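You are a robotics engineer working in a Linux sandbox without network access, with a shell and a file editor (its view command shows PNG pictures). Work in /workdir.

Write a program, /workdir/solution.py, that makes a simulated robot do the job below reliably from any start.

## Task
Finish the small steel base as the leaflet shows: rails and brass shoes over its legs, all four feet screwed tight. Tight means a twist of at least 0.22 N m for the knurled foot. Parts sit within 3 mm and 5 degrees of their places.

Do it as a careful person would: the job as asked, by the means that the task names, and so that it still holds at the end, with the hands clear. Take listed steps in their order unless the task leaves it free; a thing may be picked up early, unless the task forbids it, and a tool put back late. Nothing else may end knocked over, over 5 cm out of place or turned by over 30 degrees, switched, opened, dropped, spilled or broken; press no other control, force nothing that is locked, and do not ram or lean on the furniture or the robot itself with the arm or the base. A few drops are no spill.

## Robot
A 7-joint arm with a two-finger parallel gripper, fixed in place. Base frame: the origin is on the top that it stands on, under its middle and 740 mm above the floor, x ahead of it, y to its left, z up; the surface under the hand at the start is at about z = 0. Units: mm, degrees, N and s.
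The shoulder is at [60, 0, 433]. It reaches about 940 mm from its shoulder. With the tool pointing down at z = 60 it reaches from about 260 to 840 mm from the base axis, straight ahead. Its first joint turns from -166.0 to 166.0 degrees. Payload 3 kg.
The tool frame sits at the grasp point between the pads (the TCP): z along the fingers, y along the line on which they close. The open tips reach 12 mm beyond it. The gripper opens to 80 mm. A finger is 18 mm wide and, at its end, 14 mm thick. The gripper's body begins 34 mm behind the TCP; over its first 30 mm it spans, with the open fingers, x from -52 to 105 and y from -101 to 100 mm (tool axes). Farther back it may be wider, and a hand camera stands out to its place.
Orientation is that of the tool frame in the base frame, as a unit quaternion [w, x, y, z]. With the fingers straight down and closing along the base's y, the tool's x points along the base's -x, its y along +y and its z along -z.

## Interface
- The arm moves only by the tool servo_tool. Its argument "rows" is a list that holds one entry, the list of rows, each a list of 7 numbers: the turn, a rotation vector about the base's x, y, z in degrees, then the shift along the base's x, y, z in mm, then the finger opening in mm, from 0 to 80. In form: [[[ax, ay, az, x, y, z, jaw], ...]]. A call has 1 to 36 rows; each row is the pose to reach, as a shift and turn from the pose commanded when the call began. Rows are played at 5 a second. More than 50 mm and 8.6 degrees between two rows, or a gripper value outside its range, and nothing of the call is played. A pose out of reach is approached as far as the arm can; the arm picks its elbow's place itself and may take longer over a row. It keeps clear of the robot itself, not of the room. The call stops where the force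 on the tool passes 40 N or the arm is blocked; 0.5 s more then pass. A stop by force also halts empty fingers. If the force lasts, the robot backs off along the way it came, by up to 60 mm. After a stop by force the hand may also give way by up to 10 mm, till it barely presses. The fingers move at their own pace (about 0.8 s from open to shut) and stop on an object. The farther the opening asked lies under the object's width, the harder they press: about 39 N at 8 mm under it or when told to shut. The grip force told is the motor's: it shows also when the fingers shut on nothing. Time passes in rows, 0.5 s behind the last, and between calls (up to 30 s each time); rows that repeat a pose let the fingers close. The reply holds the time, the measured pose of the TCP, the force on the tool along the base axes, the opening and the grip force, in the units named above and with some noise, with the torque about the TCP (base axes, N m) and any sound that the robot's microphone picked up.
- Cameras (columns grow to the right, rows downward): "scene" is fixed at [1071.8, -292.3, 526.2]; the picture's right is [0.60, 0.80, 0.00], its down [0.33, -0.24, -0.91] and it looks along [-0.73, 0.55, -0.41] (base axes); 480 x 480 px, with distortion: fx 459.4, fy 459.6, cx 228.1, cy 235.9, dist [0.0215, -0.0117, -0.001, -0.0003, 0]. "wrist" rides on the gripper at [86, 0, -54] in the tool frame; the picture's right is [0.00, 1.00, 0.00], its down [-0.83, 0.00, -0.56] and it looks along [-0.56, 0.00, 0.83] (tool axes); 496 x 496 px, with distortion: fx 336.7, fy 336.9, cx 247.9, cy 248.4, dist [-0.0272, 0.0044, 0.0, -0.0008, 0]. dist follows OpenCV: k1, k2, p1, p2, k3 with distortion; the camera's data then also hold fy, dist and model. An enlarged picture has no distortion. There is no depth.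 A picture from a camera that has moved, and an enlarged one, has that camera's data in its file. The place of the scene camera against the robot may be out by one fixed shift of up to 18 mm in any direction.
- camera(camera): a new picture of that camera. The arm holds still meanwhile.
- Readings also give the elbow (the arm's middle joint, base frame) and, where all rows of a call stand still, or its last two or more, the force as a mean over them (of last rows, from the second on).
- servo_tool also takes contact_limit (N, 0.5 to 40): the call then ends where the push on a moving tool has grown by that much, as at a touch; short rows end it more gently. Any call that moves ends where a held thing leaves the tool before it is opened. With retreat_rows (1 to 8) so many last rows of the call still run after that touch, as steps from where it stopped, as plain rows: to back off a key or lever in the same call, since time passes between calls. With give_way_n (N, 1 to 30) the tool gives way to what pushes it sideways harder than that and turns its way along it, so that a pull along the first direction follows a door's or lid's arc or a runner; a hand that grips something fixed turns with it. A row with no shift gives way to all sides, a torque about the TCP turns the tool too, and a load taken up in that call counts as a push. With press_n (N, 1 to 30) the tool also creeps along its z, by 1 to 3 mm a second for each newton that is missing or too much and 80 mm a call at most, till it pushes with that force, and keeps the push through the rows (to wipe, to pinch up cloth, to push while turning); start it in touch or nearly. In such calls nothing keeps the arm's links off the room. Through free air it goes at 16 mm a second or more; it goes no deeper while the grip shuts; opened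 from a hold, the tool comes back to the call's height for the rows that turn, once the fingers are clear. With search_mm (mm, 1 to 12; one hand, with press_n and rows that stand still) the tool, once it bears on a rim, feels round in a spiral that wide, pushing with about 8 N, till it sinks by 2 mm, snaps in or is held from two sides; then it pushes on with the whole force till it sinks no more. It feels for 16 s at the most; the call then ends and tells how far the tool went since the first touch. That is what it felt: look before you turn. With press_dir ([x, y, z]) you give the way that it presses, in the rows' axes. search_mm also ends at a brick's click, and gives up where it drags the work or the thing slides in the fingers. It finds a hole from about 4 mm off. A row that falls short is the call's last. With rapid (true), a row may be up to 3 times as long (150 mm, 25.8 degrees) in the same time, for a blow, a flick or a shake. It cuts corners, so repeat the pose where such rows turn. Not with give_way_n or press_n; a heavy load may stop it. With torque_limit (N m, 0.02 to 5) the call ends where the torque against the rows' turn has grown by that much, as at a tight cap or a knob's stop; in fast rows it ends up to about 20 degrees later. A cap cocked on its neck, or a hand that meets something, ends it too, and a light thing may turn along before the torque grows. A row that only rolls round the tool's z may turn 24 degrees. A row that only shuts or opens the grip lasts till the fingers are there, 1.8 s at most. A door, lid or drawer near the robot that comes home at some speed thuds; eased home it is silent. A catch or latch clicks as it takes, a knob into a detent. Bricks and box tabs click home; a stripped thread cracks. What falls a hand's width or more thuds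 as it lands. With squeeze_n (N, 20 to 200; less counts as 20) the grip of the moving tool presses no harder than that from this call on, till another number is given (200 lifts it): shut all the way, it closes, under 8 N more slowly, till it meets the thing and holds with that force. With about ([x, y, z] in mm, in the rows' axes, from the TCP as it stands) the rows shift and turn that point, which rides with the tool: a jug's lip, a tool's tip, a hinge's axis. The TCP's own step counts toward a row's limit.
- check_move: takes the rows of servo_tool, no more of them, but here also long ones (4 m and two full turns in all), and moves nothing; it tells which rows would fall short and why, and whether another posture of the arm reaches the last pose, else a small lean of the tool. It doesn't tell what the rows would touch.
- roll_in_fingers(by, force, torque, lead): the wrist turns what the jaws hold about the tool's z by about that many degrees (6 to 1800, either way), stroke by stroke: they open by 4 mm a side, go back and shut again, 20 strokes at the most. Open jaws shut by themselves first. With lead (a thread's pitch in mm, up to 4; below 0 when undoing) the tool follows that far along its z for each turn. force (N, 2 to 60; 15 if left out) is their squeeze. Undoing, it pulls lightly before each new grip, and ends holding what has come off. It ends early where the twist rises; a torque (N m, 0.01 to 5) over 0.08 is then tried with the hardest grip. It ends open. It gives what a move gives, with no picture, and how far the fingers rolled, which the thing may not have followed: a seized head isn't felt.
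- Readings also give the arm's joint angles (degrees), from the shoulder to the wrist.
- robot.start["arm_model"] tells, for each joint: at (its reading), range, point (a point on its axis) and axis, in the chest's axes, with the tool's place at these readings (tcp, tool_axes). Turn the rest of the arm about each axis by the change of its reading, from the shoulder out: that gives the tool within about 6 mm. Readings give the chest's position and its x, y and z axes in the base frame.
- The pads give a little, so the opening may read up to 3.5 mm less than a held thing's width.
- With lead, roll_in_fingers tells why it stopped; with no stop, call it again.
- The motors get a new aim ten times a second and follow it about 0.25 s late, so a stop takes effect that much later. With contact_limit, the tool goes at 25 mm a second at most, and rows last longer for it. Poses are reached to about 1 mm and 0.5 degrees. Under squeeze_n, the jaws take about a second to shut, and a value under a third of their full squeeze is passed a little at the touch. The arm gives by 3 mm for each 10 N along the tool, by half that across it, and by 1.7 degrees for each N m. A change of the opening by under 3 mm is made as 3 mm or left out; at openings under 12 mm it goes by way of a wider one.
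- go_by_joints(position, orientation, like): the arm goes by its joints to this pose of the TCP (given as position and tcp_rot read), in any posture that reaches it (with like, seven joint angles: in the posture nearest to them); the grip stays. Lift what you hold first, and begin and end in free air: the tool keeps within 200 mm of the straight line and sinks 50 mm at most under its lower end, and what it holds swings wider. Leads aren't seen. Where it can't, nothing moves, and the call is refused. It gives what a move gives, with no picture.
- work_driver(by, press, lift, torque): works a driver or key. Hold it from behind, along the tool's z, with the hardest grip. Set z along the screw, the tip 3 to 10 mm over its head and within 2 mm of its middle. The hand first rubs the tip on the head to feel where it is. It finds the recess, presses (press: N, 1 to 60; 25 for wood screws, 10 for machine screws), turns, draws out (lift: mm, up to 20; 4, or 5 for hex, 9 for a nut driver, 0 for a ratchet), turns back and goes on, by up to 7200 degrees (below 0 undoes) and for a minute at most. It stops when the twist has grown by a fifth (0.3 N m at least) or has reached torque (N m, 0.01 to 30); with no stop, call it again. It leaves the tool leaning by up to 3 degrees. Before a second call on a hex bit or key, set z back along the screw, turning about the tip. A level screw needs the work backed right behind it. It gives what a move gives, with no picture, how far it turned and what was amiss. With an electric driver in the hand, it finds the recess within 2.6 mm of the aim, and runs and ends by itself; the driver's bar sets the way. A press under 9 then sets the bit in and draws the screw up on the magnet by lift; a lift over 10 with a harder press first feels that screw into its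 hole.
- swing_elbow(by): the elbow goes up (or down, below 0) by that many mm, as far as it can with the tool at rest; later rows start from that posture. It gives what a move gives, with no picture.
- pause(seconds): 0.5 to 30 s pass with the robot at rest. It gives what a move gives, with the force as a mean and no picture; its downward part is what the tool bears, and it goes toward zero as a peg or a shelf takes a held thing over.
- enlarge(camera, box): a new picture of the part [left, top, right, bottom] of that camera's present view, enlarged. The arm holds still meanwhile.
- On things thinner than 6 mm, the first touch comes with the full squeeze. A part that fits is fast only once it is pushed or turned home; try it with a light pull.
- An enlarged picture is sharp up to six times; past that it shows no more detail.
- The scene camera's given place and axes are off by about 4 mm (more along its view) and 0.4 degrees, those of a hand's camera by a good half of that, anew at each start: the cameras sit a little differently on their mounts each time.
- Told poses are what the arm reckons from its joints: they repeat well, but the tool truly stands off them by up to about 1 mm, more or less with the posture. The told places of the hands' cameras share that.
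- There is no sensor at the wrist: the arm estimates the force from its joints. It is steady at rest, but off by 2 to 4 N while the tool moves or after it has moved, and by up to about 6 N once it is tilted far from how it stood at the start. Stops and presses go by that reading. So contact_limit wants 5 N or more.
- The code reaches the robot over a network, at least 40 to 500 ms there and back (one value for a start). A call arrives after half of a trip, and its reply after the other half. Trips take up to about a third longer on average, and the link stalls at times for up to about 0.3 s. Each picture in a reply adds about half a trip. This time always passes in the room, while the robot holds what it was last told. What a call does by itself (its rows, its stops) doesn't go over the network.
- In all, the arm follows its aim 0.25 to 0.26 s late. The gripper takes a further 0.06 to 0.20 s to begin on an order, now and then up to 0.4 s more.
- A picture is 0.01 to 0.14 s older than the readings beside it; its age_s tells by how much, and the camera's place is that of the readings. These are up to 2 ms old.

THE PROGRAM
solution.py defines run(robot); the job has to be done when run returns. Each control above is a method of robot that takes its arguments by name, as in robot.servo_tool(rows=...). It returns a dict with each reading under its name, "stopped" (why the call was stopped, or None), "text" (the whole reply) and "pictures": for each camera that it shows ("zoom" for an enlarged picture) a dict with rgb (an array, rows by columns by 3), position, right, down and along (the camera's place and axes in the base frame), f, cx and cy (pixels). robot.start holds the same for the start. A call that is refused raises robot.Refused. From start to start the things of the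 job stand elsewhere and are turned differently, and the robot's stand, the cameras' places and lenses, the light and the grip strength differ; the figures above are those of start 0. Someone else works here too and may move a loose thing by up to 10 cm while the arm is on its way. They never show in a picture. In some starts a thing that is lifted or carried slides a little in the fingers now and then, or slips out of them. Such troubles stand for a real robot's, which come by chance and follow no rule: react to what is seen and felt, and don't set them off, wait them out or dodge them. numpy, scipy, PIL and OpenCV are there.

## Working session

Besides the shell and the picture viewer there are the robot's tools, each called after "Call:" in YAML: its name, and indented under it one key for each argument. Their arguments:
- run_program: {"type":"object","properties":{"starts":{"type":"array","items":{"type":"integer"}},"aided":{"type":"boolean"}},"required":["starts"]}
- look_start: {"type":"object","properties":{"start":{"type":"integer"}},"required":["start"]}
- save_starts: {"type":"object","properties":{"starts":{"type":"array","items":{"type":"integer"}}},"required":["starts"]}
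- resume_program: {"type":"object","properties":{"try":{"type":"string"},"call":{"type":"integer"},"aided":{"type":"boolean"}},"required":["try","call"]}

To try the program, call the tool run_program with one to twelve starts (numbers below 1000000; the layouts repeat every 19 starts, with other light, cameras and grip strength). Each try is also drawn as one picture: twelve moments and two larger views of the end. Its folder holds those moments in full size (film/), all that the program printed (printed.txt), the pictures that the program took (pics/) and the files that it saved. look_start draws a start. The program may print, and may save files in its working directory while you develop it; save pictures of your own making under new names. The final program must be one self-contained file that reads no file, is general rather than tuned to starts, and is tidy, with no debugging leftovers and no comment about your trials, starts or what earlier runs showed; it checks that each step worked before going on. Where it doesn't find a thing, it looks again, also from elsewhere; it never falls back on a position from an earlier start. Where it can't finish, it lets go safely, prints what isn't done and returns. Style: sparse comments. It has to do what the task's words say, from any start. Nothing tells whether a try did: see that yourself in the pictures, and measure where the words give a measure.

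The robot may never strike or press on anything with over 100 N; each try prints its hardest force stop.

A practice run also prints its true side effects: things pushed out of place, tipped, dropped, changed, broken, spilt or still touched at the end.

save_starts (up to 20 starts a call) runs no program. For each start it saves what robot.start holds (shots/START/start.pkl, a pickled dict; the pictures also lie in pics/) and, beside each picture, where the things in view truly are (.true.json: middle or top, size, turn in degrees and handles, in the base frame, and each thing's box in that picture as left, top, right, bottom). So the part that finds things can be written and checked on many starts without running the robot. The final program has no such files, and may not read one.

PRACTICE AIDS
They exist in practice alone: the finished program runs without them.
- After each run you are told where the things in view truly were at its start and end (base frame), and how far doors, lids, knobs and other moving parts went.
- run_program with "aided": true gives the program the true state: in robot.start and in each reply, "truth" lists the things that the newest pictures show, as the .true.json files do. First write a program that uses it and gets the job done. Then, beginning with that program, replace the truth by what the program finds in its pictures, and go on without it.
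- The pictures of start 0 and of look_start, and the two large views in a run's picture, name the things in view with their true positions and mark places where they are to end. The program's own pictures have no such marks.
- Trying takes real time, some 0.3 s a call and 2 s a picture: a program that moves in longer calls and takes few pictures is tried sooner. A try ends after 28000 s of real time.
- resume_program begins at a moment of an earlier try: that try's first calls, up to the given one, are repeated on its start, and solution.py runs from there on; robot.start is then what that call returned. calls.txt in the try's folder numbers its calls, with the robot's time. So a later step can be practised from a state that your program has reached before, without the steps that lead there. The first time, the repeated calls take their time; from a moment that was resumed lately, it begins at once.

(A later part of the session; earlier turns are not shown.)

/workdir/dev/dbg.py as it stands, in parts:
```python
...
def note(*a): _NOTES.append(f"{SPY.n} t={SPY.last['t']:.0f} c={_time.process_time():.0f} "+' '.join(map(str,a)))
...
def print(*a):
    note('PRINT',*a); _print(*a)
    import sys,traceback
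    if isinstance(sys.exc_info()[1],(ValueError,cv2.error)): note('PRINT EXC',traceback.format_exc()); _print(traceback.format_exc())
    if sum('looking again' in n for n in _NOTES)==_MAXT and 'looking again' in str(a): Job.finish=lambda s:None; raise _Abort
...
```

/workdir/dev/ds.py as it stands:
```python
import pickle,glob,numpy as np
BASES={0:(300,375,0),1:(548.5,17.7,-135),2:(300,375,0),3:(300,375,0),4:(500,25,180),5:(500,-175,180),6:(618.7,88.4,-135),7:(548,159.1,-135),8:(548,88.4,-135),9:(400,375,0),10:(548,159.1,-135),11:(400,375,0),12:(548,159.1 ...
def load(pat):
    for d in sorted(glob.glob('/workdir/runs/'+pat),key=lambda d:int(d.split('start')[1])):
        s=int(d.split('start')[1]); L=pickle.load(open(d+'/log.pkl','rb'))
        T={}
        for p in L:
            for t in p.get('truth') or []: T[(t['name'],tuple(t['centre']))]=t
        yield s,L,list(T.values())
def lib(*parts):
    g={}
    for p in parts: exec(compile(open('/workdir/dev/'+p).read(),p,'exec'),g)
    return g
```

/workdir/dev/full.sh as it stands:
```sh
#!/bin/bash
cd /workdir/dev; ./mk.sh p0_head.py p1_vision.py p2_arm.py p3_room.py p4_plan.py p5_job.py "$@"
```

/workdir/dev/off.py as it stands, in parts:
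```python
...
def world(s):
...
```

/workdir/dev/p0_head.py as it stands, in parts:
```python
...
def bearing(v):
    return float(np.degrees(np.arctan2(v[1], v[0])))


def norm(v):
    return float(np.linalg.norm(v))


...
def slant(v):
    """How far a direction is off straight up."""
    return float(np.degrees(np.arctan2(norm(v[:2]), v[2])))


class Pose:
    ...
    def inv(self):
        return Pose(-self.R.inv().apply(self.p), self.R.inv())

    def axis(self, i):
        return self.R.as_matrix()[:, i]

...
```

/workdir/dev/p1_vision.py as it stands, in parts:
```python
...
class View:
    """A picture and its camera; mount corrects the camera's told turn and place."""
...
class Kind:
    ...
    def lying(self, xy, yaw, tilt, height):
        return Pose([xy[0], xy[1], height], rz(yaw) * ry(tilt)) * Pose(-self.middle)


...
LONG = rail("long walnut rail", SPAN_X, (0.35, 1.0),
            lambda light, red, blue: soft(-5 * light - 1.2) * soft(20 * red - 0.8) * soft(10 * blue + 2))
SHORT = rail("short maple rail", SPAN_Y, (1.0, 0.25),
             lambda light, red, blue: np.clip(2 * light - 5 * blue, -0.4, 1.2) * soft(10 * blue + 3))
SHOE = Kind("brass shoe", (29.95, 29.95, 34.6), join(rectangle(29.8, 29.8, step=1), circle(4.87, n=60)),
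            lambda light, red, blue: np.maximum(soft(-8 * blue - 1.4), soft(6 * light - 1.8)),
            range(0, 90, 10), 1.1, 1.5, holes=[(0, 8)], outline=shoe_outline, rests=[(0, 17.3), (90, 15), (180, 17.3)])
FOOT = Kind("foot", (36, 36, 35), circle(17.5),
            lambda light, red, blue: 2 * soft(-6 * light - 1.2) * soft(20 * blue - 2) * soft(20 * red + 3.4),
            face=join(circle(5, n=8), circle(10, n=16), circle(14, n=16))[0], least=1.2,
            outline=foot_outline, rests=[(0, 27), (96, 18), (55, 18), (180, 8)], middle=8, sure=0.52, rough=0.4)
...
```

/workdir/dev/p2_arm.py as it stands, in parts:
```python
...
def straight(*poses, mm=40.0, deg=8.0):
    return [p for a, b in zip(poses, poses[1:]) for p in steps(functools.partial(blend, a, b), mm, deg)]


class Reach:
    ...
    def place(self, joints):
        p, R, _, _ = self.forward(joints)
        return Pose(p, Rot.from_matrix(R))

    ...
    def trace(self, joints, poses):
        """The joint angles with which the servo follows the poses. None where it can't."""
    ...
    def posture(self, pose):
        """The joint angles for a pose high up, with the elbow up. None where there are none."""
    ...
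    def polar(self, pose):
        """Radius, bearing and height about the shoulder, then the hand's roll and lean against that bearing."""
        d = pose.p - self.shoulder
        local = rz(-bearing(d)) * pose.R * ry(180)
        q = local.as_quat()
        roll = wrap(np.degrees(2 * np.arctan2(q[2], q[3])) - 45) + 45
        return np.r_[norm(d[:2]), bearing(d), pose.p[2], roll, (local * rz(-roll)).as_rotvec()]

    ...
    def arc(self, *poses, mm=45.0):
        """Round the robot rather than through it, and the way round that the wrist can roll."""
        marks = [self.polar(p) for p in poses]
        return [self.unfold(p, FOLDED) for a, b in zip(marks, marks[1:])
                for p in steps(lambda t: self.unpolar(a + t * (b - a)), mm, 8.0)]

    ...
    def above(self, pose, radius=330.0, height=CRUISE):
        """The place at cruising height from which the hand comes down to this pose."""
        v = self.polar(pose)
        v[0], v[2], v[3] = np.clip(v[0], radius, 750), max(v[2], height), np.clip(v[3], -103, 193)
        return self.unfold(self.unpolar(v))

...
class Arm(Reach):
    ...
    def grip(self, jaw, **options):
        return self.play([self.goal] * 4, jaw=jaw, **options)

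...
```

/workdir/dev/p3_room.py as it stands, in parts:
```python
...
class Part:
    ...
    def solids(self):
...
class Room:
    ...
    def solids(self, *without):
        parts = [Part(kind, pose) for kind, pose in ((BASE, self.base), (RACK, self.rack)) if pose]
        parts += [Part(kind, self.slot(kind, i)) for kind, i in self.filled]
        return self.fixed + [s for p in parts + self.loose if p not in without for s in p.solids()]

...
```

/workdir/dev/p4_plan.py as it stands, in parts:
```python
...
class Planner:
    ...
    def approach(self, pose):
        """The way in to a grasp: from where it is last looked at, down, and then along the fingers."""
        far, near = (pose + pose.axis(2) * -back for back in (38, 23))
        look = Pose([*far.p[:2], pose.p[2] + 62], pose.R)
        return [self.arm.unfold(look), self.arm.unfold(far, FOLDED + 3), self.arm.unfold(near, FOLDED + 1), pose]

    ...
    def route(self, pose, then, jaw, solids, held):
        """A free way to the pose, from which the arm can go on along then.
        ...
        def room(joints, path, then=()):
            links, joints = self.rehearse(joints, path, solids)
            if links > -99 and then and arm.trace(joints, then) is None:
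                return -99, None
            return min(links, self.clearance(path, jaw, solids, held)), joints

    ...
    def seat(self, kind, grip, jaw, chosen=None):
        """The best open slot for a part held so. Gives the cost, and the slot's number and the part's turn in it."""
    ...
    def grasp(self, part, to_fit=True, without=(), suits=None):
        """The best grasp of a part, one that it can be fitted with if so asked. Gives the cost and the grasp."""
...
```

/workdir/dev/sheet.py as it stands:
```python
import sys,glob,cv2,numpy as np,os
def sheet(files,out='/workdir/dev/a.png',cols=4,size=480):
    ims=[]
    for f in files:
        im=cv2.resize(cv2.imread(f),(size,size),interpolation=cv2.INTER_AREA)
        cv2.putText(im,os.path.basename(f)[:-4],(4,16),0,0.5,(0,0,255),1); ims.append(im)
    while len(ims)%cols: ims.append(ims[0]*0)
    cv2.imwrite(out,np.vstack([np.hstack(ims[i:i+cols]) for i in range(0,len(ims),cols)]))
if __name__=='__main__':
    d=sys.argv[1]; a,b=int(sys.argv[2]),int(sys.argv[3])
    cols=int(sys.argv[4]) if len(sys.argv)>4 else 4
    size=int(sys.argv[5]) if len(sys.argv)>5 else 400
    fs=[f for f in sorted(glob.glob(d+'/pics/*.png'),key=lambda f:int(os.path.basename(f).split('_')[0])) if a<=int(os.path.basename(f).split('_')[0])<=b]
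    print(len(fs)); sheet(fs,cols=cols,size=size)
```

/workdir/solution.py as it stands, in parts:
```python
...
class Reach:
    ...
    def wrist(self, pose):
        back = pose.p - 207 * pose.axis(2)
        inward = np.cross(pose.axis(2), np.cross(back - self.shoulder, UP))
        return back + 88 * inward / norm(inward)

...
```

```bash
cd /workdir; dev/full.sh; grep -c "note(" solution.py; python3 - <<'E'
import sys; sys.path.insert(0,'dev')
from sheet import sheet
import glob,os
fs=sorted(glob.glob('runs/046_start220/pics/*wrist.png'),key=lambda f:int(os.path.basename(f).split('_')[0]))
print([os.path.basename(f) for f in fs])
sheet(['runs/046_start220/pics/000_scene.png']+fs[2:9],cols=4,size=420)
E
```

```text
31
['000_wrist.png', '005_wrist.png', '044_wrist.png', '051_wrist.png', '066_wrist.png', '077_wrist.png', '094_wrist.png', '111_wrist.png', '116_wrist.png', '120_wrist.png', '126_wrist.png', '132_wrist.png', '137_wrist.png', '140_wrist.png', '146_wrist.png', '149_wrist.png', '154_wrist.png', '157_wrist.png', '162_wrist.png', '165_wrist.png', '170_wrist.png', '173_wrist.png', '178_wrist.png', '181_wrist.png', '186_wrist.png', '189_wrist.png', '195_wrist.png', '198_wrist.png', '203_wrist.png', '206_wrist.png', '210_wrist.png', '214_wrist.png', '218_wrist.png', '221_wrist.png', '226_wrist.png', '229_wrist.png', '233_wrist.png', '237_wrist.png', '241_wrist.png', '244_wrist.png', '249_wrist.png', '252_wrist.png', '256_wrist.png', '259_wrist.png', '264_wrist.png', '267_wrist.png', '271_wrist.png', '274_wrist.png', '279_wrist.png', '282_wrist.png', '286_wrist.png', '289_wrist.png', '294_wrist.png', '297_wrist.png', '301_wrist.png', '304_wrist.png', '309_wrist.png', '312_wrist.png', '316_wrist.png', '319_wrist.png', '324_wrist.png', '327_wrist.png', '332_wrist.png',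 '335_wrist.png', '340_wrist.png', '343_wrist.png', '347_wrist.png', '350_wrist.png', '355_wrist.png', '358_wrist.png', '362_wrist.png', '365_wrist.png', '369_wrist.png', '372_wrist.png', '377_wrist.png', '380_wrist.png', '384_wrist.png', '387_wrist.png']
```

View /workdir/dev/a.png

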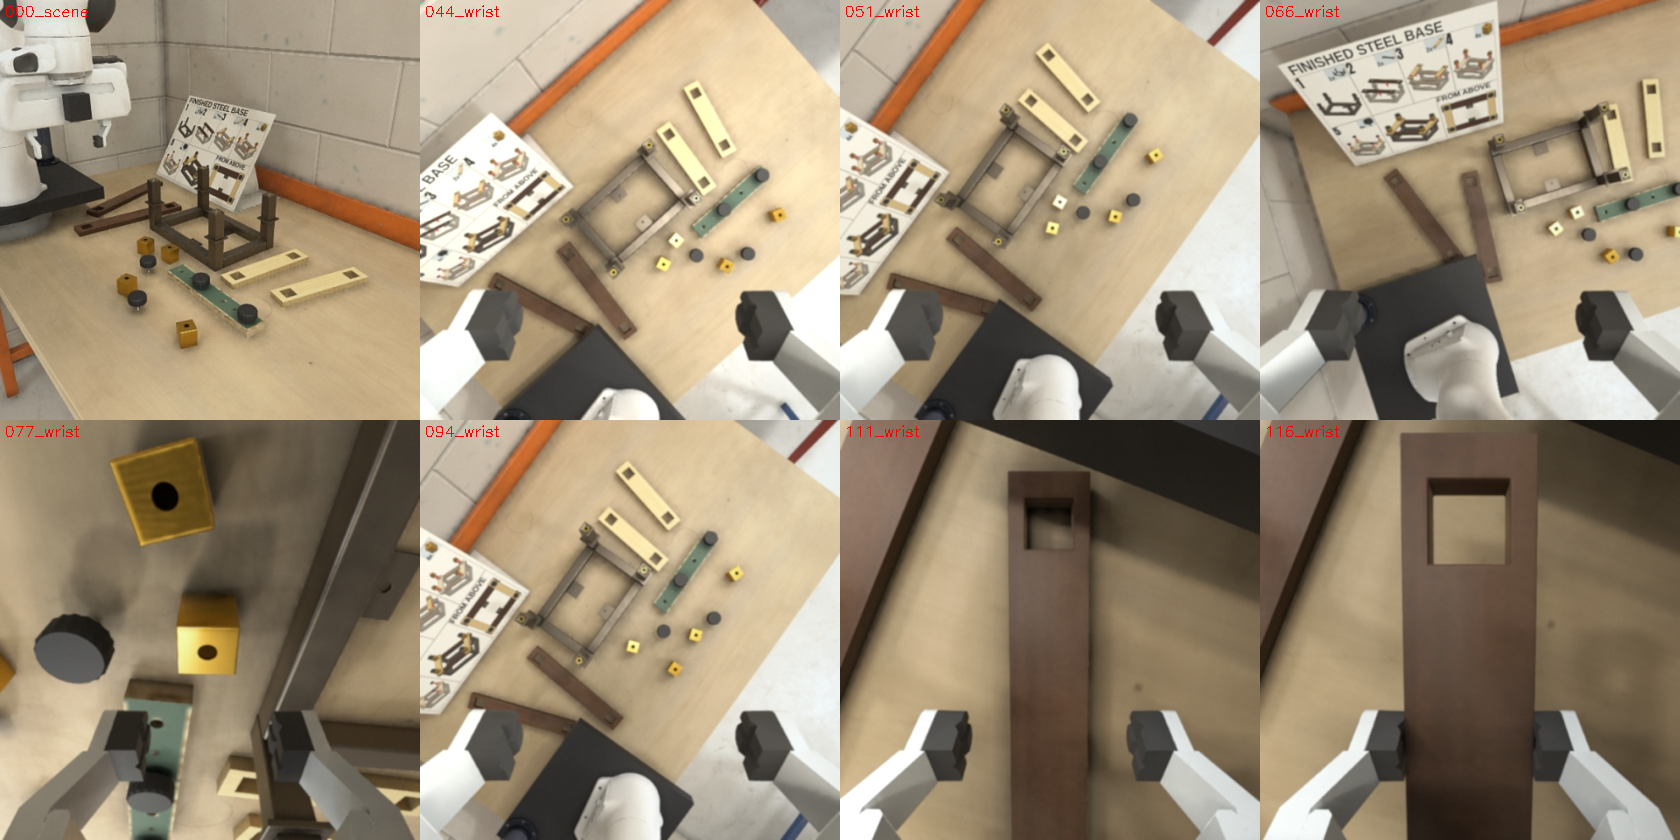

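```bash
cd /workdir; python3 - <<'E'
import sys; sys.path.insert(0,'dev')
from sheet import sheet
import glob,os
fs=sorted(glob.glob('runs/046_start220/pics/*.png'),key=lambda f:int(os.path.basename(f).split('_')[0]))
fs=[f for f in fs if 120<=int(os.path.basename(f).split('_')[0])<=150]
print([os.path.basename(f) for f in fs])
sheet(fs[:12],cols=4,size=420)
E
```

```text
['120_wrist.png', '126_wrist.png', '132_wrist.png', '137_wrist.png', '138_zoom.png', '140_wrist.png', '141_zoom.png', '146_wrist.png', '147_zoom.png', '149_wrist.png']
```

View /workdir/dev/a.png

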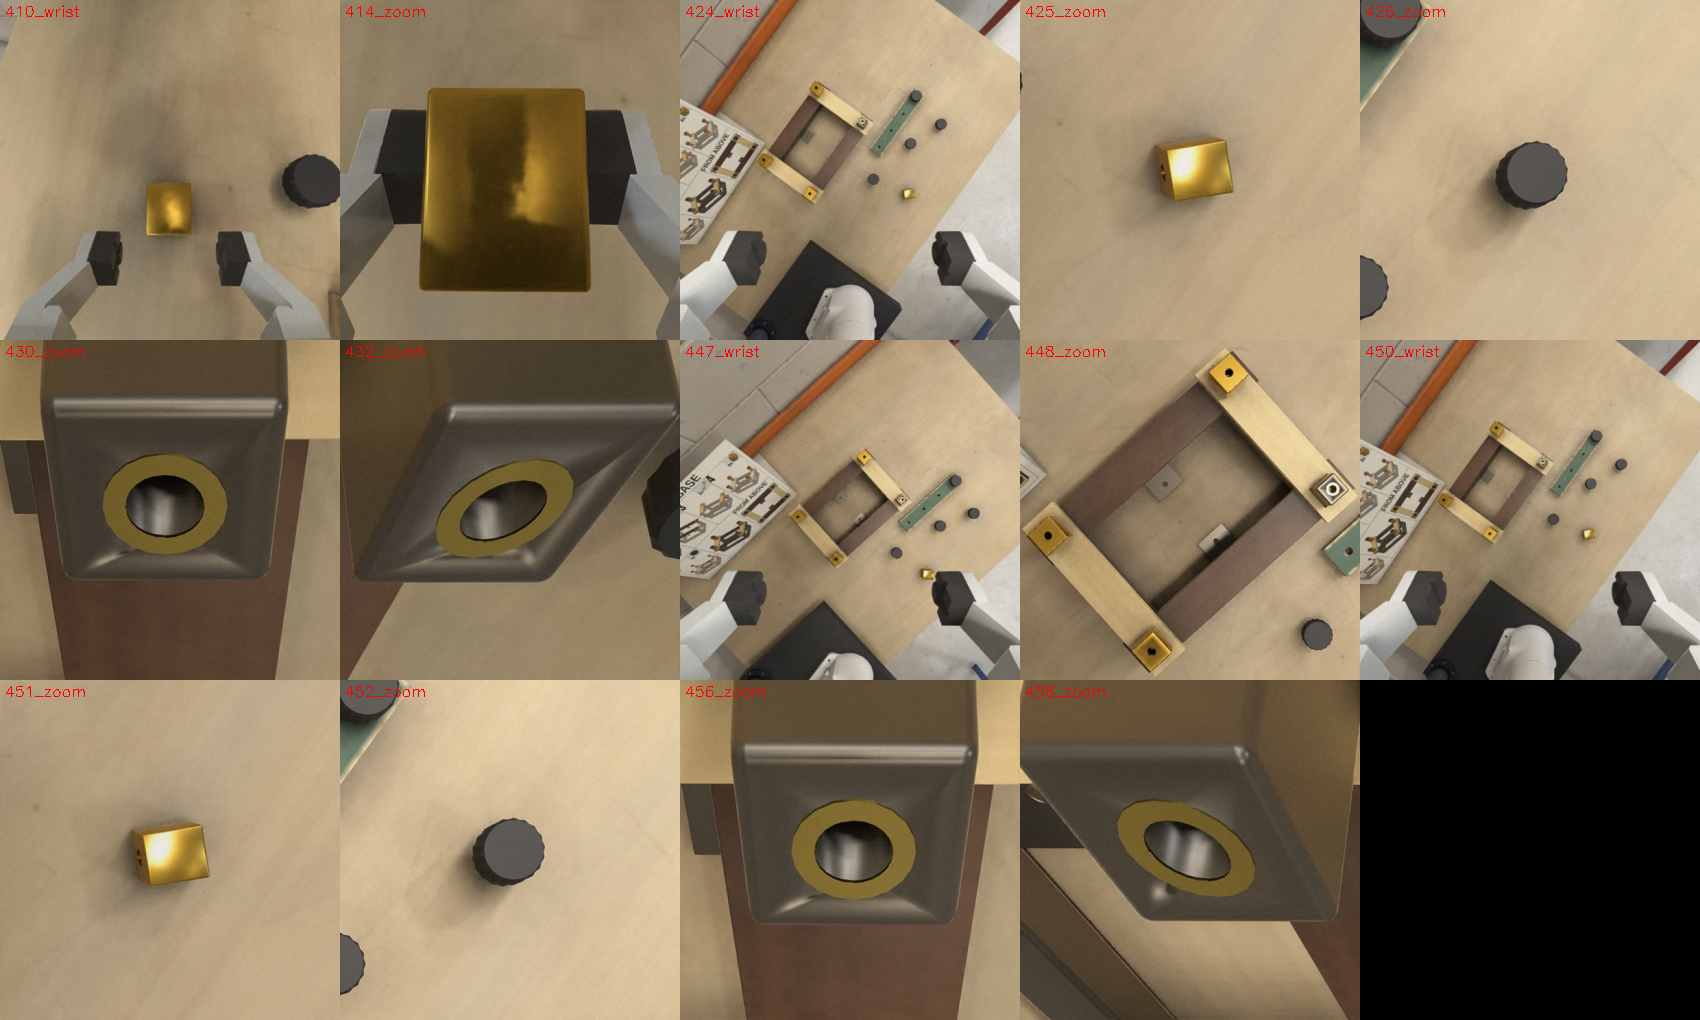

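Call:
run_program:
  starts: [218,220]
  aided: false

```text
start 218: the program ran to its end; ended at 1370 s after 833 calls; force stops 0; side effects: none; picture: runs/048_start218/film.png
truly, at the start (base frame, mm): long walnut rail middle [195.0, 350.0, 7.0], turned 89.0 degrees; long walnut rail middle [79.0, 331.0, 7.0], turned 97.0 degrees; short maple rail middle [622.0, 445.0, 7.0], turned 90.0 degrees; short maple rail middle [731.0, 373.0, 7.0], turned 103.0 degrees; brass leg shoe middle [318.0, 111.0, 17.0], turned -18.0 degrees; brass leg shoe middle [392.0, 226.0, 17.0], turned -126.0 degrees; brass leg shoe middle [481.0, 69.0, 17.0], turned 6.0 degrees; brass leg shoe middle [315.0, 217.0, 17.0], turned 79.0 degrees; knurled foot middle [692.0, 89.0, 18.0], turned -157.0 degrees; knurled foot middle [582.0, 133.0, 18.0], turned 96.0 degrees; knurled foot middle [415.0, 163.0, 18.0], turned 90.0 degrees; knurled foot middle [717.0, 210.0, 22.0], turned 0.0 degrees
truly, at the end (base frame, mm): long walnut rail middle [399.0, 453.0, 87.0], turned 0.0 degrees; long walnut rail middle [399.0, 293.0, 87.0], turned 0.0 degrees; short maple rail middle [523.0, 372.0, 101.0], turned 90.0 degrees; short maple rail middle [273.0, 372.0, 101.0], turned -90.0 degrees; brass leg shoe middle [523.0, 453.0, 125.0], turned -1.0 degrees; brass leg shoe middle [273.0, 452.0, 125.0], turned -90.0 degrees; brass leg shoe middle [273.0, 292.0, 125.0], turned 89.0 degrees; brass leg shoe middle [524.0, 293.0, 125.0], turned 179.0 degrees; knurled foot middle [273.0, 452.0, 146.0], turned 137.0 degrees; knurled foot middle [274.0, 292.0, 146.0], turned 21.0 degrees; knurled foot middle [523.0, 453.0, 146.0], turned -11.0 degrees; knurled foot middle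 [524.0, 293.0, 146.0], turned -75.0 degrees; small steel base middle [399.0, 372.0, 70.0], turned 0.0 degrees
the brass shoe isn't where it was; looking again
The base is finished.

start 220: the program ran to its end; ended at 1392 s after 801 calls; force stops 0; side effects: none; picture: runs/048_start220/film.png
truly, at the start (base frame, mm): long walnut rail middle [182.0, 271.0, 7.0], turned 86.0 degrees; long walnut rail middle [40.0, 341.0, 7.0], turned -70.0 degrees; short maple rail middle [602.0, 377.0, 7.0], turned -96.0 degrees; short maple rail middle [721.0, 413.0, 7.0], turned 77.0 degrees; brass leg shoe middle [433.0, 234.0, 17.0], turned 6.0 degrees; brass leg shoe middle [367.0, 209.0, 17.0], turned -159.0 degrees; brass leg shoe middle [682.0, 100.0, 17.0], turned 160.0 degrees; brass leg shoe middle [487.0, 93.0, 17.0], turned 20.0 degrees; knurled foot middle [447.0, 167.0, 18.0], turned 72.0 degrees; knurled foot middle [581.0, 210.0, 22.0], turned 0.0 degrees; knurled foot middle [552.0, 79.0, 18.0], turned -5.0 degrees; knurled foot middle [717.0, 210.0, 22.0], turned 0.0 degrees
truly, at the end (base frame, mm): long walnut rail middle [401.0, 458.0, 87.0], turned 179.0 degrees; long walnut rail middle [399.0, 298.0, 87.0], turned 179.0 degrees; short maple rail middle [275.0, 379.0, 101.0], turned -91.0 degrees; short maple rail middle [525.0, 377.0, 101.0], turned 89.0 degrees; brass leg shoe middle [526.0, 456.0, 125.0], turned 88.0 degrees; brass leg shoe middle [524.0, 296.0, 125.0], turned 178.0 degrees; brass leg shoe middle [274.0, 299.0, 125.0], turned 178.0 degrees; brass leg shoe middle [276.0, 459.0, 125.0], turned 88.0 degrees; knurled foot middle [277.0, 459.0, 146.0], turned -31.0 degrees; knurled foot middle [524.0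, 296.0, 146.0], turned -134.0 degrees; knurled foot middle [274.0, 299.0, 146.0], turned -96.0 degrees; knurled foot middle [527.0, 456.0, 146.0], turned -74.0 degrees; small steel base middle [401.0, 378.0, 70.0], turned -1.0 degrees
the long walnut rail isn't where it was; looking again
The base is finished.
```

```bash
cd /workdir; cat dev/off.py; cat dev/cases.txt | head -40; ls dev | tr '\n' ' '; cat runs/046_start220/pics/141_zoom.json; grep -n "identify long\|FOUND\|PICK\|SET" runs/048_start220/notes.txt | head -20
```

```text
# offline planner test on true layouts
from ds import *
import maps,sys,time
g=lib('p0_head.py','p1_vision.py','p2_arm.py','p3_room.py','p4_plan.py','p5_job.py'); g['note']=lambda *a:None; globals().update(g)
np.set_printoptions(suppress=True,linewidth=200,precision=0)
class R:
    Refused=KeyError
    def __init__(s,n): s.start=pickle.load(open(f'/workdir/shots/{n}/start.pkl','rb'))
def world(s):
    job=Job(R(s)); room=job.room; b=BASES[s]; room.base=Pose([b[0],b[1],140],rz(b[2])); room.fixed+=[Solid(*r,room.base*p) for *r,p in BEHIND]; room.rack=room.base*Pose([213,-166,-121])
    ij=np.stack(np.meshgrid(np.arange(361),np.arange(361)),-1)*5+room.CORNER; q=room.base.inv()(np.c_[ij.reshape(-1,2),np.zeros(361*361)]).reshape(361,361,3)
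    room.table=(q[...,1]>-420)&(q[...,1]<300)&(np.abs(q[...,0])<650)&~((q[...,1]>153)&(q[...,0]<-90))
    for t in maps.truth(s):
        K={'long':LONG,'shor':SHORT,'bras':SHOE,'knur':FOOT}.get(t['name'][:4])
        if K:
            tilt=t['tilt']; P=Pose(np.array(t['centre'])-UP*.4*(K is FOOT),rz(t['yaw'])*ry(tilt))*Pose([0,0,K.size[2]/2])
            p=Part(K,P)
            if all(norm(p.middle-o.middle)>10 for o in room.loose): room.loose.append(p)
    if s==18: room.loose+=[Part(SHOE,Pose([177,188,34.6],rz(25))),Part(FOOT,Pose([175,90,35]))]
    return job
def dry(job):
    room=job.room; pl=job.planner; out=[]
    def pick(G):
        job.held,job.grip=G.part,G.grip; K=G.part.kind
        out.append(f"{K.name[:2]}/t{slant(-(G.part.pose*G.grip).axis(2)):.0f}{'j%d'%(G.jaw-G.width) if G.jaw-G.width<13 else ''}{'L' if len(G.lifts)>2 else ''}"); return True
    def install():
        K=job.held.kind; c,(i,_)=pl.seat(K,job.grip,K.size[1]+10); room.filled.add((K,i)); room.loose.remove(job.held); job.held=None
        if c>8: out.append(f'seat{c:.0f}')
    def set_down(lean,**w):
        p=job.held; m=p.middle; T=pl.berth(p,job.grip,lean,**w); p.pose=T*job.grip.inv(); job.held=None
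        if lean==TIPPING: p.pose=p.kind.lying(p.middle,bearing(p.pose.axis(2)),*p.kind.rests[1])
        out.append(f"MOVE{lean} {m[:2]}>{p.middle[:2]}")
    def tow(p):
        G=pl.tow(p)
        if G: pose=p.pose*G.grip; m,y=p.middle,p.pose.yaw; p.pose=G.lifts[-1]*G.lifts[0].inv()*p.pose; out.append(f"TOW t{slant(-pose.axis(2)):.0f} sp{job.arm.spare(pose):.0f} {(p.middle-m)[:2]} {wrap(p.pose.yaw-y):.0f}")
        return bool(G)
    job.pick,job.set_down,job.tow,job.install,job.survey,job.aim=pick,set_down,tow,install,lambda *k:None,lambda *k:None
    job.examine=lambda p:setattr(p,'examined',True)
    for K in SLOTS:
        for n in range(18):
            if not(room.parts(K) and room.open_slots(K)): break
            t0=time.time()
            try: job.advance(K)
            except Trouble as e: out.append(f"FAIL {e} {[p.middle for p in room.parts(K)]}"); break
            finally:
                if time.time()-t0>15: out.append(f"[{time.time()-t0:.0f}s]")
        else: out.append('LOOP')
    return ' '.join(out).replace('. ',' ').replace('.]',']')
if __name__=='__main__':
    for s in map(int,sys.argv[1:]): print(s,dry(world(s)),flush=True)
4 shoe 90 FAIL q [-88. -111.] xy [588. 136.] yaw 173 base 4 stand 200
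0 shoe 0 FAIL q [-136. -173.] xy [164. 202.] yaw -124 base 60 stand 0
8 shoe 0 FAIL q [-179. 100.] xy [745. 144.] yaw 20 base 20 stand 200
0 shoe 90 FAIL q [155. 125.] xy [455. 500.] yaw -111 base 20 stand 200 rack 200 2s
18 foot 0 FAIL q [164.  49.] xy [467.   8.] yaw -54 base 9 stand 200 rack 174 8s
6 foot 96 FAIL q [164. -79.] xy [447.  29.] yaw 72 base 2 stand 200 rack 45 4s
7 shoe 0 FAIL q [103. 113.] xy [555.   6.] yaw -113 base 2 stand 200 rack 200 5s
8 shoe 0 FAIL q [ 96. 117.] xy [563. -62.] yaw 83 base 4 stand 200 rack 200 5s
3 foot 55 FAIL q [ 142. -118.] xy [442. 257.] yaw 92 base 9 stand 200 rack 1 4s
11 shoe 90 FAIL q [ 145. -111.] xy [545. 264.] yaw -117 base 4 stand 200 rack 8 3s
9 foot 55 FAIL q [164.   9.] xy [564. 384.] yaw -127 base 7 stand 200 rack 133 5s
15 foot 0 FAIL q [175.  45.] xy [575. 420.] yaw 7 base 20 stand 200 rack 170 4s
0 shoe 0 FAIL q [ -91. -124.] xy [209. 251.] yaw -155 base 12 stand 58 rack 161 3s
5 foot 96 FAIL q [171. -94.] xy [329. -81.] yaw -131 base 15 stand 164 rack 30 2s
0 shoe 0 FAIL q [-136. -173.] xy [164. 202.] yaw -124 base 60 stand 0 bare
a.png b.png b20.sh bak17 bak21 bak22 bak23 bak25 bak27 bak28 bak29 bak31 bak35 bak45 cases.txt clean.sh cr.py cr2.py cr3.py dbg.py ds.py e.py e1.py e2.py e3.py e4.py e5.py e_lib.py ed.py fs.py full.sh heldset.pkl idset.pkl ik.py lg.py m_scene0.png m_scene12.png m_wrist0.png m_wrist12.png maps.py mc.py mc1.txt mc2.txt mc3.txt mct.py mcw.py mk.sh mkset.py ml.py mont.py mv.py nt.sh o.txt o0.pkl o1.pkl o1.txt o2.txt off.py off_before.txt offall.sh old_p1.py old_p2.py old_p3.py p0_head.py p1_vision.py p2_arm.py p3_room.py p4_plan.py p5_job.py r1.py r2.py r3.py r4.py r5.py r6.py r7.py rel.py res.py res190.py sheet.py sk.py sl.py sm.sh sp.py st.py stress.py stress.sh t.py tq.py tw.py v0.py v1.py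 v10.py v11.py v12.py v13.py v14.py v15.py v16.py v17.py v18.py v19.py v2.py v20.py v21.py v22.py v23.py v24.py v3.py v4.py v5.py v6.py v7.py v8.py v9.py why.py x0.py x1.py x2.py x3.py {"position": [398.0, 245.7, 779.8], "right": [0.5852, -0.8109, -0.0024], "down": [-0.8109, -0.5852, 0.0011], "along": [-0.0023, 0.0013, -1.0], "f": 1202.6, "cx": 513.5, "cy": 94.6, "age_s": 0.053}19:43 t=62 c=8 identify long walnut rail [0.82] [182. 271.   7.] 0
30:56 t=76 c=16 identify long walnut rail [0.77] [ 40. 341.   7.] 0
33:58 t=76 c=19 FOUND [('long ', 182, 271, 7, 0), ('short', 601, 377, 7, 0), ('brass', 433, 235, 17, 0), ('brass', 487, 94, 17, 0), ('brass', 367, 210, 17, 0), ('brass', 682, 101, 17, 0), ('foot', 447, 167, 27, 4), ('foot', 717, 210, 31, 1), ('foot', 581, 210, 31, 2), ('long ', 40, 341, 7, 0), ('short', 721, 413, 7, 0), ('foot', 553, 79, 27, 2)]
34:58 t=76 c=21 PICK brass shoe [433. 235.  17.] 0 grip [ 0.  0. -8.] tilt 0 jaw 44 lifts 2
39:67 t=105 c=21 SET DOWN 0 [382.  85.  27.]
40:77 t=126 c=23 identify long walnut rail [0.8] [182. 272.   7.] 0
46:86 t=149 c=30 PICK long walnut rail [ 40. 341.   7.] 0 grip [-51.   0.   3.] tilt 30 jaw 58 lifts 3
56:103 t=189 c=37 PICK long walnut rail [182. 272.   7.] 0 grip [87.  0.  1.] tilt 10 jaw 58 lifts 3
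60:116 t=219 c=39 identify long walnut rail [0.27] [119. 313.   7.] 0
61:117 t=219 c=40 identify long walnut rail [0.91] [117. 272.   7.] 0
66:127 t=247 c=48 PICK long walnut rail [117. 272.   7.] 0 grip [75.  0. -0.] tilt 0 jaw 58 lifts 3
84:163 t=327 c=50 PICK short maple rail [601. 377.   7.] 0 grip [-12.   0.   1.] tilt 10 jaw 58 lifts 2
100:189 t=383 c=52 PICK short maple rail [721. 413.   7.] 0 grip [-30.   0.  -0.] tilt 0 jaw 58 lifts 2
117:218 t=436 c=55 PICK brass shoe [487.  94.  17.] 0 grip [ 0.  0. -8.] tilt 0 jaw 44 lifts 2
134:244 t=490 c=56 PICK brass shoe [682. 101.  17.] 0 grip [ 0.  0. -8.] tilt 0 jaw 44 lifts 2
151:270 t=538 c=57 PICK brass shoe [382.  85.  17.] 1 grip [ 0. -0. -8.] tilt 0 jaw 44 lifts 2
168:296 t=593 c=59 PICK brass shoe [367. 210.  17.] 0 grip [ 0.  0. -8.] tilt 7 jaw 44 lifts 2
185:323 t=647 c=62 PICK foot [447. 167.  26.] 0 grip [-0. -0. -5.] tilt 0 jaw 50 lifts 2
222:448 t=845 c=65 PICK foot [552.  80.  27.] 4 grip [ 0. -0. -5.] tilt 0 jaw 50 lifts 2
258:570 t=1042 c=68 PICK foot [717. 210.  31.] 1 grip [ 0.  0. -5.] tilt 0 jaw 50 lifts 2
```

```bash
cd /workdir; python3 - <<'E'
import sys; sys.path.insert(0,'dev')
from sheet import sheet
import glob,os
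fs=sorted(glob.glob('runs/046_start218/pics/*.png'),key=lambda f:int(os.path.basename(f).split('_')[0]))
fs=[f for f in fs if 410<=int(os.path.basename(f).split('_')[0])<=460]
print([os.path.basename(f) for f in fs])
sheet(fs[:16],cols=5,size=340)
E
```

```text
['410_wrist.png', '414_zoom.png', '424_wrist.png', '425_zoom.png', '426_zoom.png', '430_zoom.png', '432_zoom.png', '447_wrist.png', '448_zoom.png', '450_wrist.png', '451_zoom.png', '452_zoom.png', '456_zoom.png', '458_zoom.png']
```

View /workdir/dev/a.png

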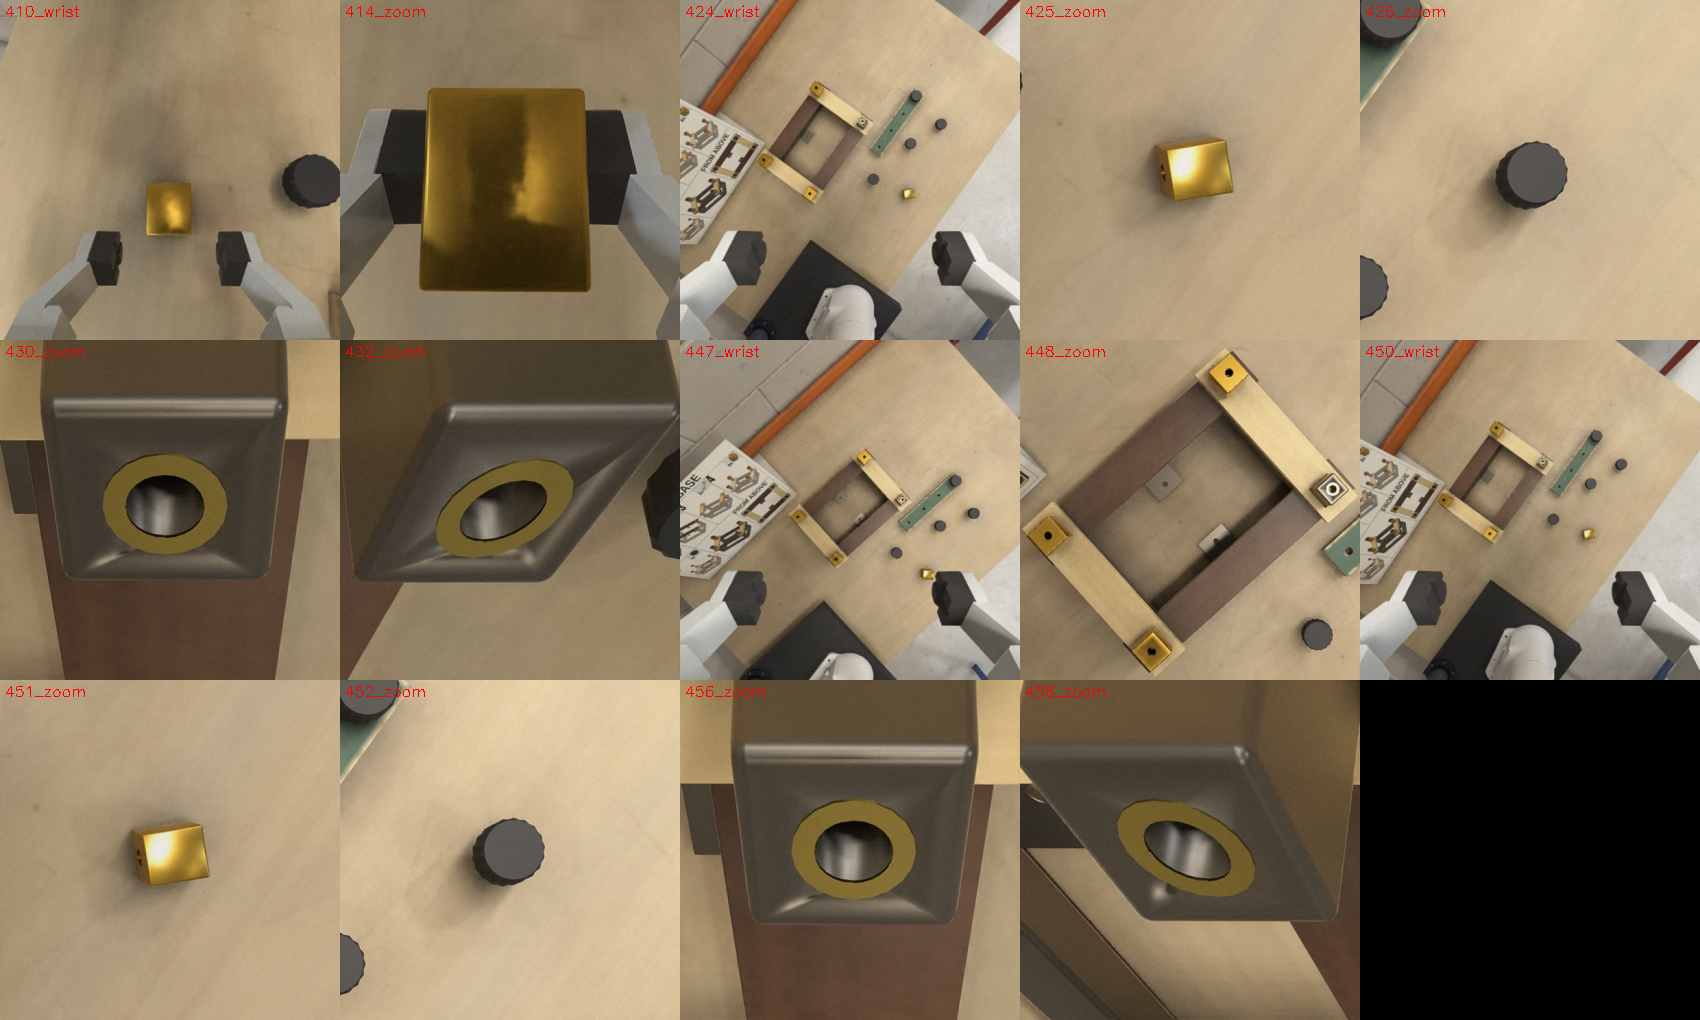

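```bash
cd /workdir/dev; cat ds.py; cat > c218.py <<'E'
from off import *
import json
def pic(run,name):
    j=json.load(open(f'/workdir/runs/{run}/pics/{name}.json')); j['rgb']=cv2.imread(f'/workdir/runs/{run}/pics/{name}.png')[...,::-1]; return View(j)
def at(v,uv,z):
    r=v.axes@np.r_[(np.array(uv)-v.centre)/v.f,1]; return v.eye+r*(z-v.eye[2])/r[2]
if __name__=='__main__':
    np.set_printoptions(precision=1)
    v=pic('046_start218','451_zoom'); s=v.size/340
    print(v.size,at(v,np.array([172,172])*s,15),at(v,np.array([146,158])*s,30),at(v,np.array([203,148])*s,30))
    v=pic('046_start220','141_zoom'); s=v.size/420
    a,b=at(v,np.array([89,100])*s,14),at(v,np.array([335,320])*s,14); print(a,b,(a+b)/2,norm(a-b),bearing(a-b))
    print(at(v,np.array([51,42])*s,140),at(v,np.array([255,191])*s,140))
E
python3 c218.py; grep -h "swing refused" ../runs/0[234]*/notes.txt | cut -c1-230 | tail -20; grep -h "swing refused" ../runs/0[234]*/notes.txt | wc -l
```

```text
import pickle,glob,numpy as np
BASES={0:(300,375,0),1:(548.5,17.7,-135),2:(300,375,0),3:(300,375,0),4:(500,25,180),5:(500,-175,180),6:(618.7,88.4,-135),7:(548,159.1,-135),8:(548,88.4,-135),9:(400,375,0),10:(548,159.1,-135),11:(400,375,0),12:(548,159.1,-135),13:(500,-175,180),14:(548,159.1,-135),15:(400,375,0),16:(300.5,-406.6,135),17:(618.7,88.4,-135),18:(548,159.1,-135)}
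def load(pat):
    for d in sorted(glob.glob('/workdir/runs/'+pat),key=lambda d:int(d.split('start')[1])):
        s=int(d.split('start')[1]); L=pickle.load(open(d+'/log.pkl','rb'))
        T={}
        for p in L:
            for t in p.get('truth') or []: T[(t['name'],tuple(t['centre']))]=t
        yield s,L,list(T.values())
def lib(*parts):
    g={}
    for p in parts: exec(compile(open('/workdir/dev/'+p).read(),p,'exec'),g)
    return g
496 [447.9  38.9  15. ] [444.8  59.1  30. ] [467.8  36.8  30. ]
[231.8 449.   14. ] [205.9 202.   14. ] [218.9 325.5  14. ] 248.37001363869427 84.02483672811636
[274.7 456.3 140. ] [273.9 297.4 140. ]
713 t=1319 c=74 swing refused [  19.   -8.  -22.  153.   89.   31. -128.] [-106.   54.   79.  155.  -67.    7.  -16.] it found no way there; nothing moved
556 t=1210 c=213 swing refused [  31.   -3.   -3.  149.   89.   45. -136.] [-67.  59.  79. 155. -39.   6. -50.] it found no way there; nothing moved
2
```

```bash
cd /workdir/dev; grep -n -A3 "swing refused" ../runs/0[234]*/notes.txt | cut -c1-260; cat > d218.py <<'E'
from c218 import *
np.set_printoptions(precision=0,suppress=True)
job=world(9); room=job.room; arm=job.arm; pl=job.planner
room.base=Pose([399,372,140])
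room.filled={(LONG,0),(LONG,1),(SHORT,0),(SHORT,1),(SHOE,0),(SHOE,1),(SHOE,2)}
room.loose=[p for p in room.loose if p.kind is FOOT]
for yaw in (136,):
    sh=Part(SHOE,SHOE.lying([448,39],yaw,90,15)); room.loose.append(sh)
    c,G=pl.grasp(sh); print(c,G.grip.p,slant(-(sh.pose*G.grip).axis(2)),arm.polar(sh.pose*G.grip))
    c,(i,turn)=pl.seat(SHOE,G.grip,40); print(c,i,turn)
    v=pic('046_start218','458_zoom'); T=v.pose*arm.camera.inv(); print('sight pose',T.p,arm.polar(T))
    top=arm.above(T); j=arm.trace(arm.posture(top),arm.arc(top,T))[-1]; print(j)
    arm.goal=arm.at=T; arm.joints=j
    planned=sh.pose*G.grip; way=pl.approach(planned); onward=straight(*way,*(m*planned for m in G.lifts))
    r=pl.route(way[0],onward,80,room.solids(),None)
    print(len(r[0]),r[1] and (r[1][0].p,r[1][1]),len(r[2]), arm.trace(j,r[0])[-1], r[0][-1].p)
    if r[1]:
        for q in np.linspace(arm.trace(j,r[0])[-1],r[1][1],9): print(q,arm.place(q).p)
print(arm.limits)
E
python3 d218.py
```

```text
../runs/022_start67/notes.txt:279:713 t=1319 c=74 swing refused [  19.   -8.  -22.  153.   89.   31. -128.] [-106.   54.   79.  155.  -67.    7.  -16.] it found no way there; nothing moved
../runs/022_start67/notes.txt-280-717 t=1328 c=74 spot shoe's bore 0.97 [ 0.  -0.4  0. ]
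../runs/022_start67/notes.txt-281-719 t=1330 c=74 spot shoe's bore 0.97 [-0.1 -0.2  0. ]
../runs/022_start67/notes.txt-282-719 t=1330 c=74 SLOT 0 180 [array([-0.2, -0.6,  0.1])]
--
../runs/030_start173/notes.txt:253:556 t=1210 c=213 swing refused [  31.   -3.   -3.  149.   89.   45. -136.] [-67.  59.  79. 155. -39.   6. -50.] it found no way there; nothing moved
../runs/030_start173/notes.txt-254-560 t=1218 c=213 spot ring 0.75 [-0.1 -2.6  0. ] None
../runs/030_start173/notes.txt-255-560 t=1218 c=213 mark brass shoe [-0.1 -2.6  0. ]
../runs/030_start173/notes.txt-256-561 t=1218 c=213 grip 0.96 [-0.29  0.04  0.4 ] 0.6
34.159682075842035 [ -2.   0. -17.] 49.00000000000001 [390.   6.  17. 130.  -1.  -1.  -0.]
13.537297451076386 3 180
sight pose [504. 239. 235.] [504.  28. 235. 152.   0.   1.  -0.]
[  19.   31.    4.  105.   13.   83. -163.]
2 (array([436.,  60., 305.]), array([-41., -42.,  68., 170., -36.,  12., -75.])) 8 [  19.   24.    4.  104.   13.   90. -162.] [504. 239. 305.]
[  19.   24.    4.  104.   13.   90. -162.] [504. 239. 305.]
[  11.   16.   12.  112.    7.   81. -151.] [509. 220. 325.]
[   4.    8.   20.  120.    1.   71. -140.] [511. 203. 344.]
[  -4.   -1.   28.  129.   -5.   61. -129.] [511. 187. 362.]
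[ -11.   -9.   36.  137.  -11.   51. -118.] [507. 171. 373.]
[ -19.  -17.   44.  145.  -18.   41. -108.] [498. 154. 374.]
[-26. -26.  52. 153. -24.  31. -97.] [485. 133. 363.]
[-34. -34.  60. 161. -30.  22. -86.] [465. 103. 339.]
[-41. -42.  68. 170. -36.  12. -75.] [436.  60. 305.]
[[-164.  -99. -164.    6. -164.  -33. -209.]
 [ 164.   99.  164.  174.  164.  179.  119.]]
```

```bash
cd /workdir/dev; cat mc.py; cat mcw.py | head -30; cat why.py | head -40; tail -5 mc3.txt; grep -h "isn't where it was\|missed the\|left the tool" ../runs/0{29,31,35,45,46,47,48}_*/printed.txt | sed 's/row [0-9]*/row/' | sort | uniq -c
```

```text
# can a dropped shoe/foot be got at?
from off import *
rng=np.random.default_rng(int(sys.argv[1]))
for n in range(int(sys.argv[2])):
    s=int(rng.integers(19)); job=world(s); room=job.room; K=(SHOE,FOOT)[rng.integers(2)]
    room.filled={(k,i) for k in (LONG,SHORT,SHOE)[:2+(K is FOOT)] for i in range(len(SLOTS[k]))}|{(K,int(i)) for i in rng.permutation(4)[:rng.integers(4)]}
    room.loose=[p for p in room.loose if p.kind is FOOT or p.kind is K]
    room.loose=[p for p in room.loose if gap(p.skin(),Part(BASE,room.base).solids(),100)>50]
    src=room.parts(K)[rng.integers(len(room.parts(K)))]; room.loose.remove(src)
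    while True:
        t=rng.uniform(0,1); xy=src.middle*(1-t)+t*room.slot(K,room.open_slots(K)[0]).p+rng.normal(0,45,3); q=room.base.inv()(xy)
        rest=K.rests[rng.integers(len(K.rests))]; p=Part(K,K.lying(xy,rng.uniform(0,360),*rest))
        if (abs(q[0])>150 or abs(q[1])>105) and gap(p.skin(),room.solids())>1: break
    room.loose=[p]+room.loose; done=[]; t0=time.time()
    def shift(part,lean=None,**w):
        lean=part.rest if lean is None else lean
        f=job.planner.grasp(part,False,suits=lambda grip:job.planner.berth(part,grip,lean,**w))
        if f: done.append(('shift' if part is p else 'other')+f'{lean} c{f[0]:.0f}')
        return bool(f)
    job.shift=shift
    if hasattr(job,'nudge'): job.nudge=lambda part:bool(job.planner.nudge(part)) and not done.append('nudge')
    G=job.planner.grasp(p)
    if G: done.append(f'direct c{G[0]:.0f}')
    else:
        try: job.make_way([p])
        except Trouble: done.append('FAIL')
    print(s,K.name[-4:],rest[0],done[0],'q',q[:2],'xy',xy[:2],'yaw',round(p.pose.yaw),f'base {gap(p.skin(),Part(BASE,room.base).solids(),200):.0f} stand {gap(p.skin(),STAND,200):.0f} rack {gap(p.skin(),Part(RACK,room.rack).solids(),200):.0f} {time.time()-t0:.0f}s',flush=True)
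# why do these cases fail
from off import *
import re,collections
for l in sys.stdin:
    w=l.split(); s=int(w[0]); K=SHOE if w[1]=='shoe' else FOOT; rest=[r for r in K.rests if r[0]==int(w[2])][0]
    xy=[float(x) for x in re.findall(r'-?\d+\.',l.split('xy')[1].split(']')[0])]; yaw=float(l.split('yaw')[1].split()[0])
    job=world(s); room=job.room; pl=job.planner
    room.filled={(k,i) for k in (LONG,SHORT,SHOE)[:2+(K is FOOT)] for i in range(len(SLOTS[k]))}
    p=Part(K,K.lying(xy,yaw,*rest)); room.loose=[p]; solids=room.solids(p); C=collections.Counter(); best=-99
    for cost,pose,width,fits in pl.holds(p):
        c=pl.clearance([pose],K.size[1],solids); best=max(best,c)
        if c<4: C['clear']+=1; continue
        if pl.clearance([pose],width+5,solids,own=p.solids())<4.5: C['jaw']+=1; continue
        if min(map(job.arm.spare,pl.approach(pose)))<=0: C['spare']+=1; continue
        if pl.clearance(pl.approach(pose),width+5,solids,own=p.solids())<4.5: C['way']+=1; continue
        f=pl.descend(pl.approach(pose),width+5,solids,p.solids())
        if not f: C['descend']+=1; continue
        if not pl.lifts(p,pose,f[1],width,solids): C['lifts']+=1; continue
        C['ok']+=1
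        if C['ok']<3: C['berth']+=bool(pl.berth(p,p.pose.inv()*pose,p.rest))
    print(' '.join(w[:3]),l[l.index('q'):l.index('xy')],l[l.index('base'):].split('stand')[0],f'best {best:.0f}',dict(C),flush=True)
from off import *
import collections
def why(s,xy,stage,alone=True):
    job=world(s); room=job.room; pl=job.planner; arm=job.arm
    part=min(room.loose,key=lambda p:norm(p.middle[:2]-xy))
    for K in list(SLOTS)[:stage]:
        room.filled|={(K,i) for i in range(len(SLOTS[K]))}; room.loose=[p for p in room.loose if p.kind is not K]
    if alone: room.loose=[part]
    C=collections.Counter(); solids=room.solids(part); best=-99; ok=[]
    for c,pose,w,fits in pl.holds(part):
        way=pl.approach(pose)
        if min(map(arm.spare,way))<0: C['reach']+=1; continue
        if pl.clearance([pose],part.kind.size[1],solids)<4: C['shut']+=1; continue
        r=pl.clearance(way[::-1],w+9,solids,own=part.solids()); best=max(best,r)
        if r<4.5: C['hand']+=1; continue
        top=arm.above(way[0]); down=arm.arc(top,way[0])
        if pl.clearance(down,w+9,solids)<4.5: C['arc']+=1; continue
        l,q=pl.rehearse(arm.posture(top),down+straight(*way),solids)
        if l<4.5: C['trace' if q is None else 'links']+=1; continue
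        if not pl.lifts(part,pose,q,w,solids): C['lift']+=1; continue
        ok.append((round(min(r,l)),round(slant(-pose.axis(2))),round(arm.polar(pose)[3])))
        if not fits: C['reloc']+=1; continue
        if not pl.seat(part.kind,part.pose.inv()*pose,w+10): C['seat']+=1; continue
        C['ok']+=1
    print(s,part.kind.name[:7],part.middle,round(part.lean),'stage',stage,dict(C),'room',round(best,1),sorted(ok)[::-1][:3])
if __name__=='__main__':
  for s,xy,st in ((3,(179,225),3),(5,(215,41),3),(8,(273,85),3),(14,(352,196),3),(18,(175,90),3),(0,(246,240),2),(7,(351,76),3),(13,(293,-61),3),(16,(302,-104),3),(16,(460,-343),2),(14,(165,119),2),(18,(177,188),2)): why(s,xy,st); why(s,xy,0)
0 shoe 90 shift90 c49 q [ -49. -195.] xy [251. 180.] yaw 90 base 85 stand 91 rack 123 4s
10 shoe 90 shift90 c28 q [225. -34.] xy [365.  24.] yaw 124 base 66 stand 200 rack 86 7s
0 shoe 0 FAIL q [ -91. -124.] xy [209. 251.] yaw -155 base 12 stand 58 rack 161 3s
5 foot 96 FAIL q [171. -94.] xy [329. -81.] yaw -131 base 15 stand 164 rack 30 2s
14 foot 180 shift108 c32 q [ -13. -114.] xy [476. 249.] yaw 32 base 4 stand 200 rack 88 7s
     27 the arm was stopped: stopped in row: the held thing left the tool; looking again
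      9 the brass shoe isn't where it was; looking again
      3 the fingers missed the brass shoe; looking again
      2 the fingers missed the foot; looking again
      1 the fingers missed the short maple rail; looking again
      1 the foot isn't where it was; looking again
      8 the long walnut rail isn't where it was; looking again
      5 the short maple rail isn't where it was; looking again
```

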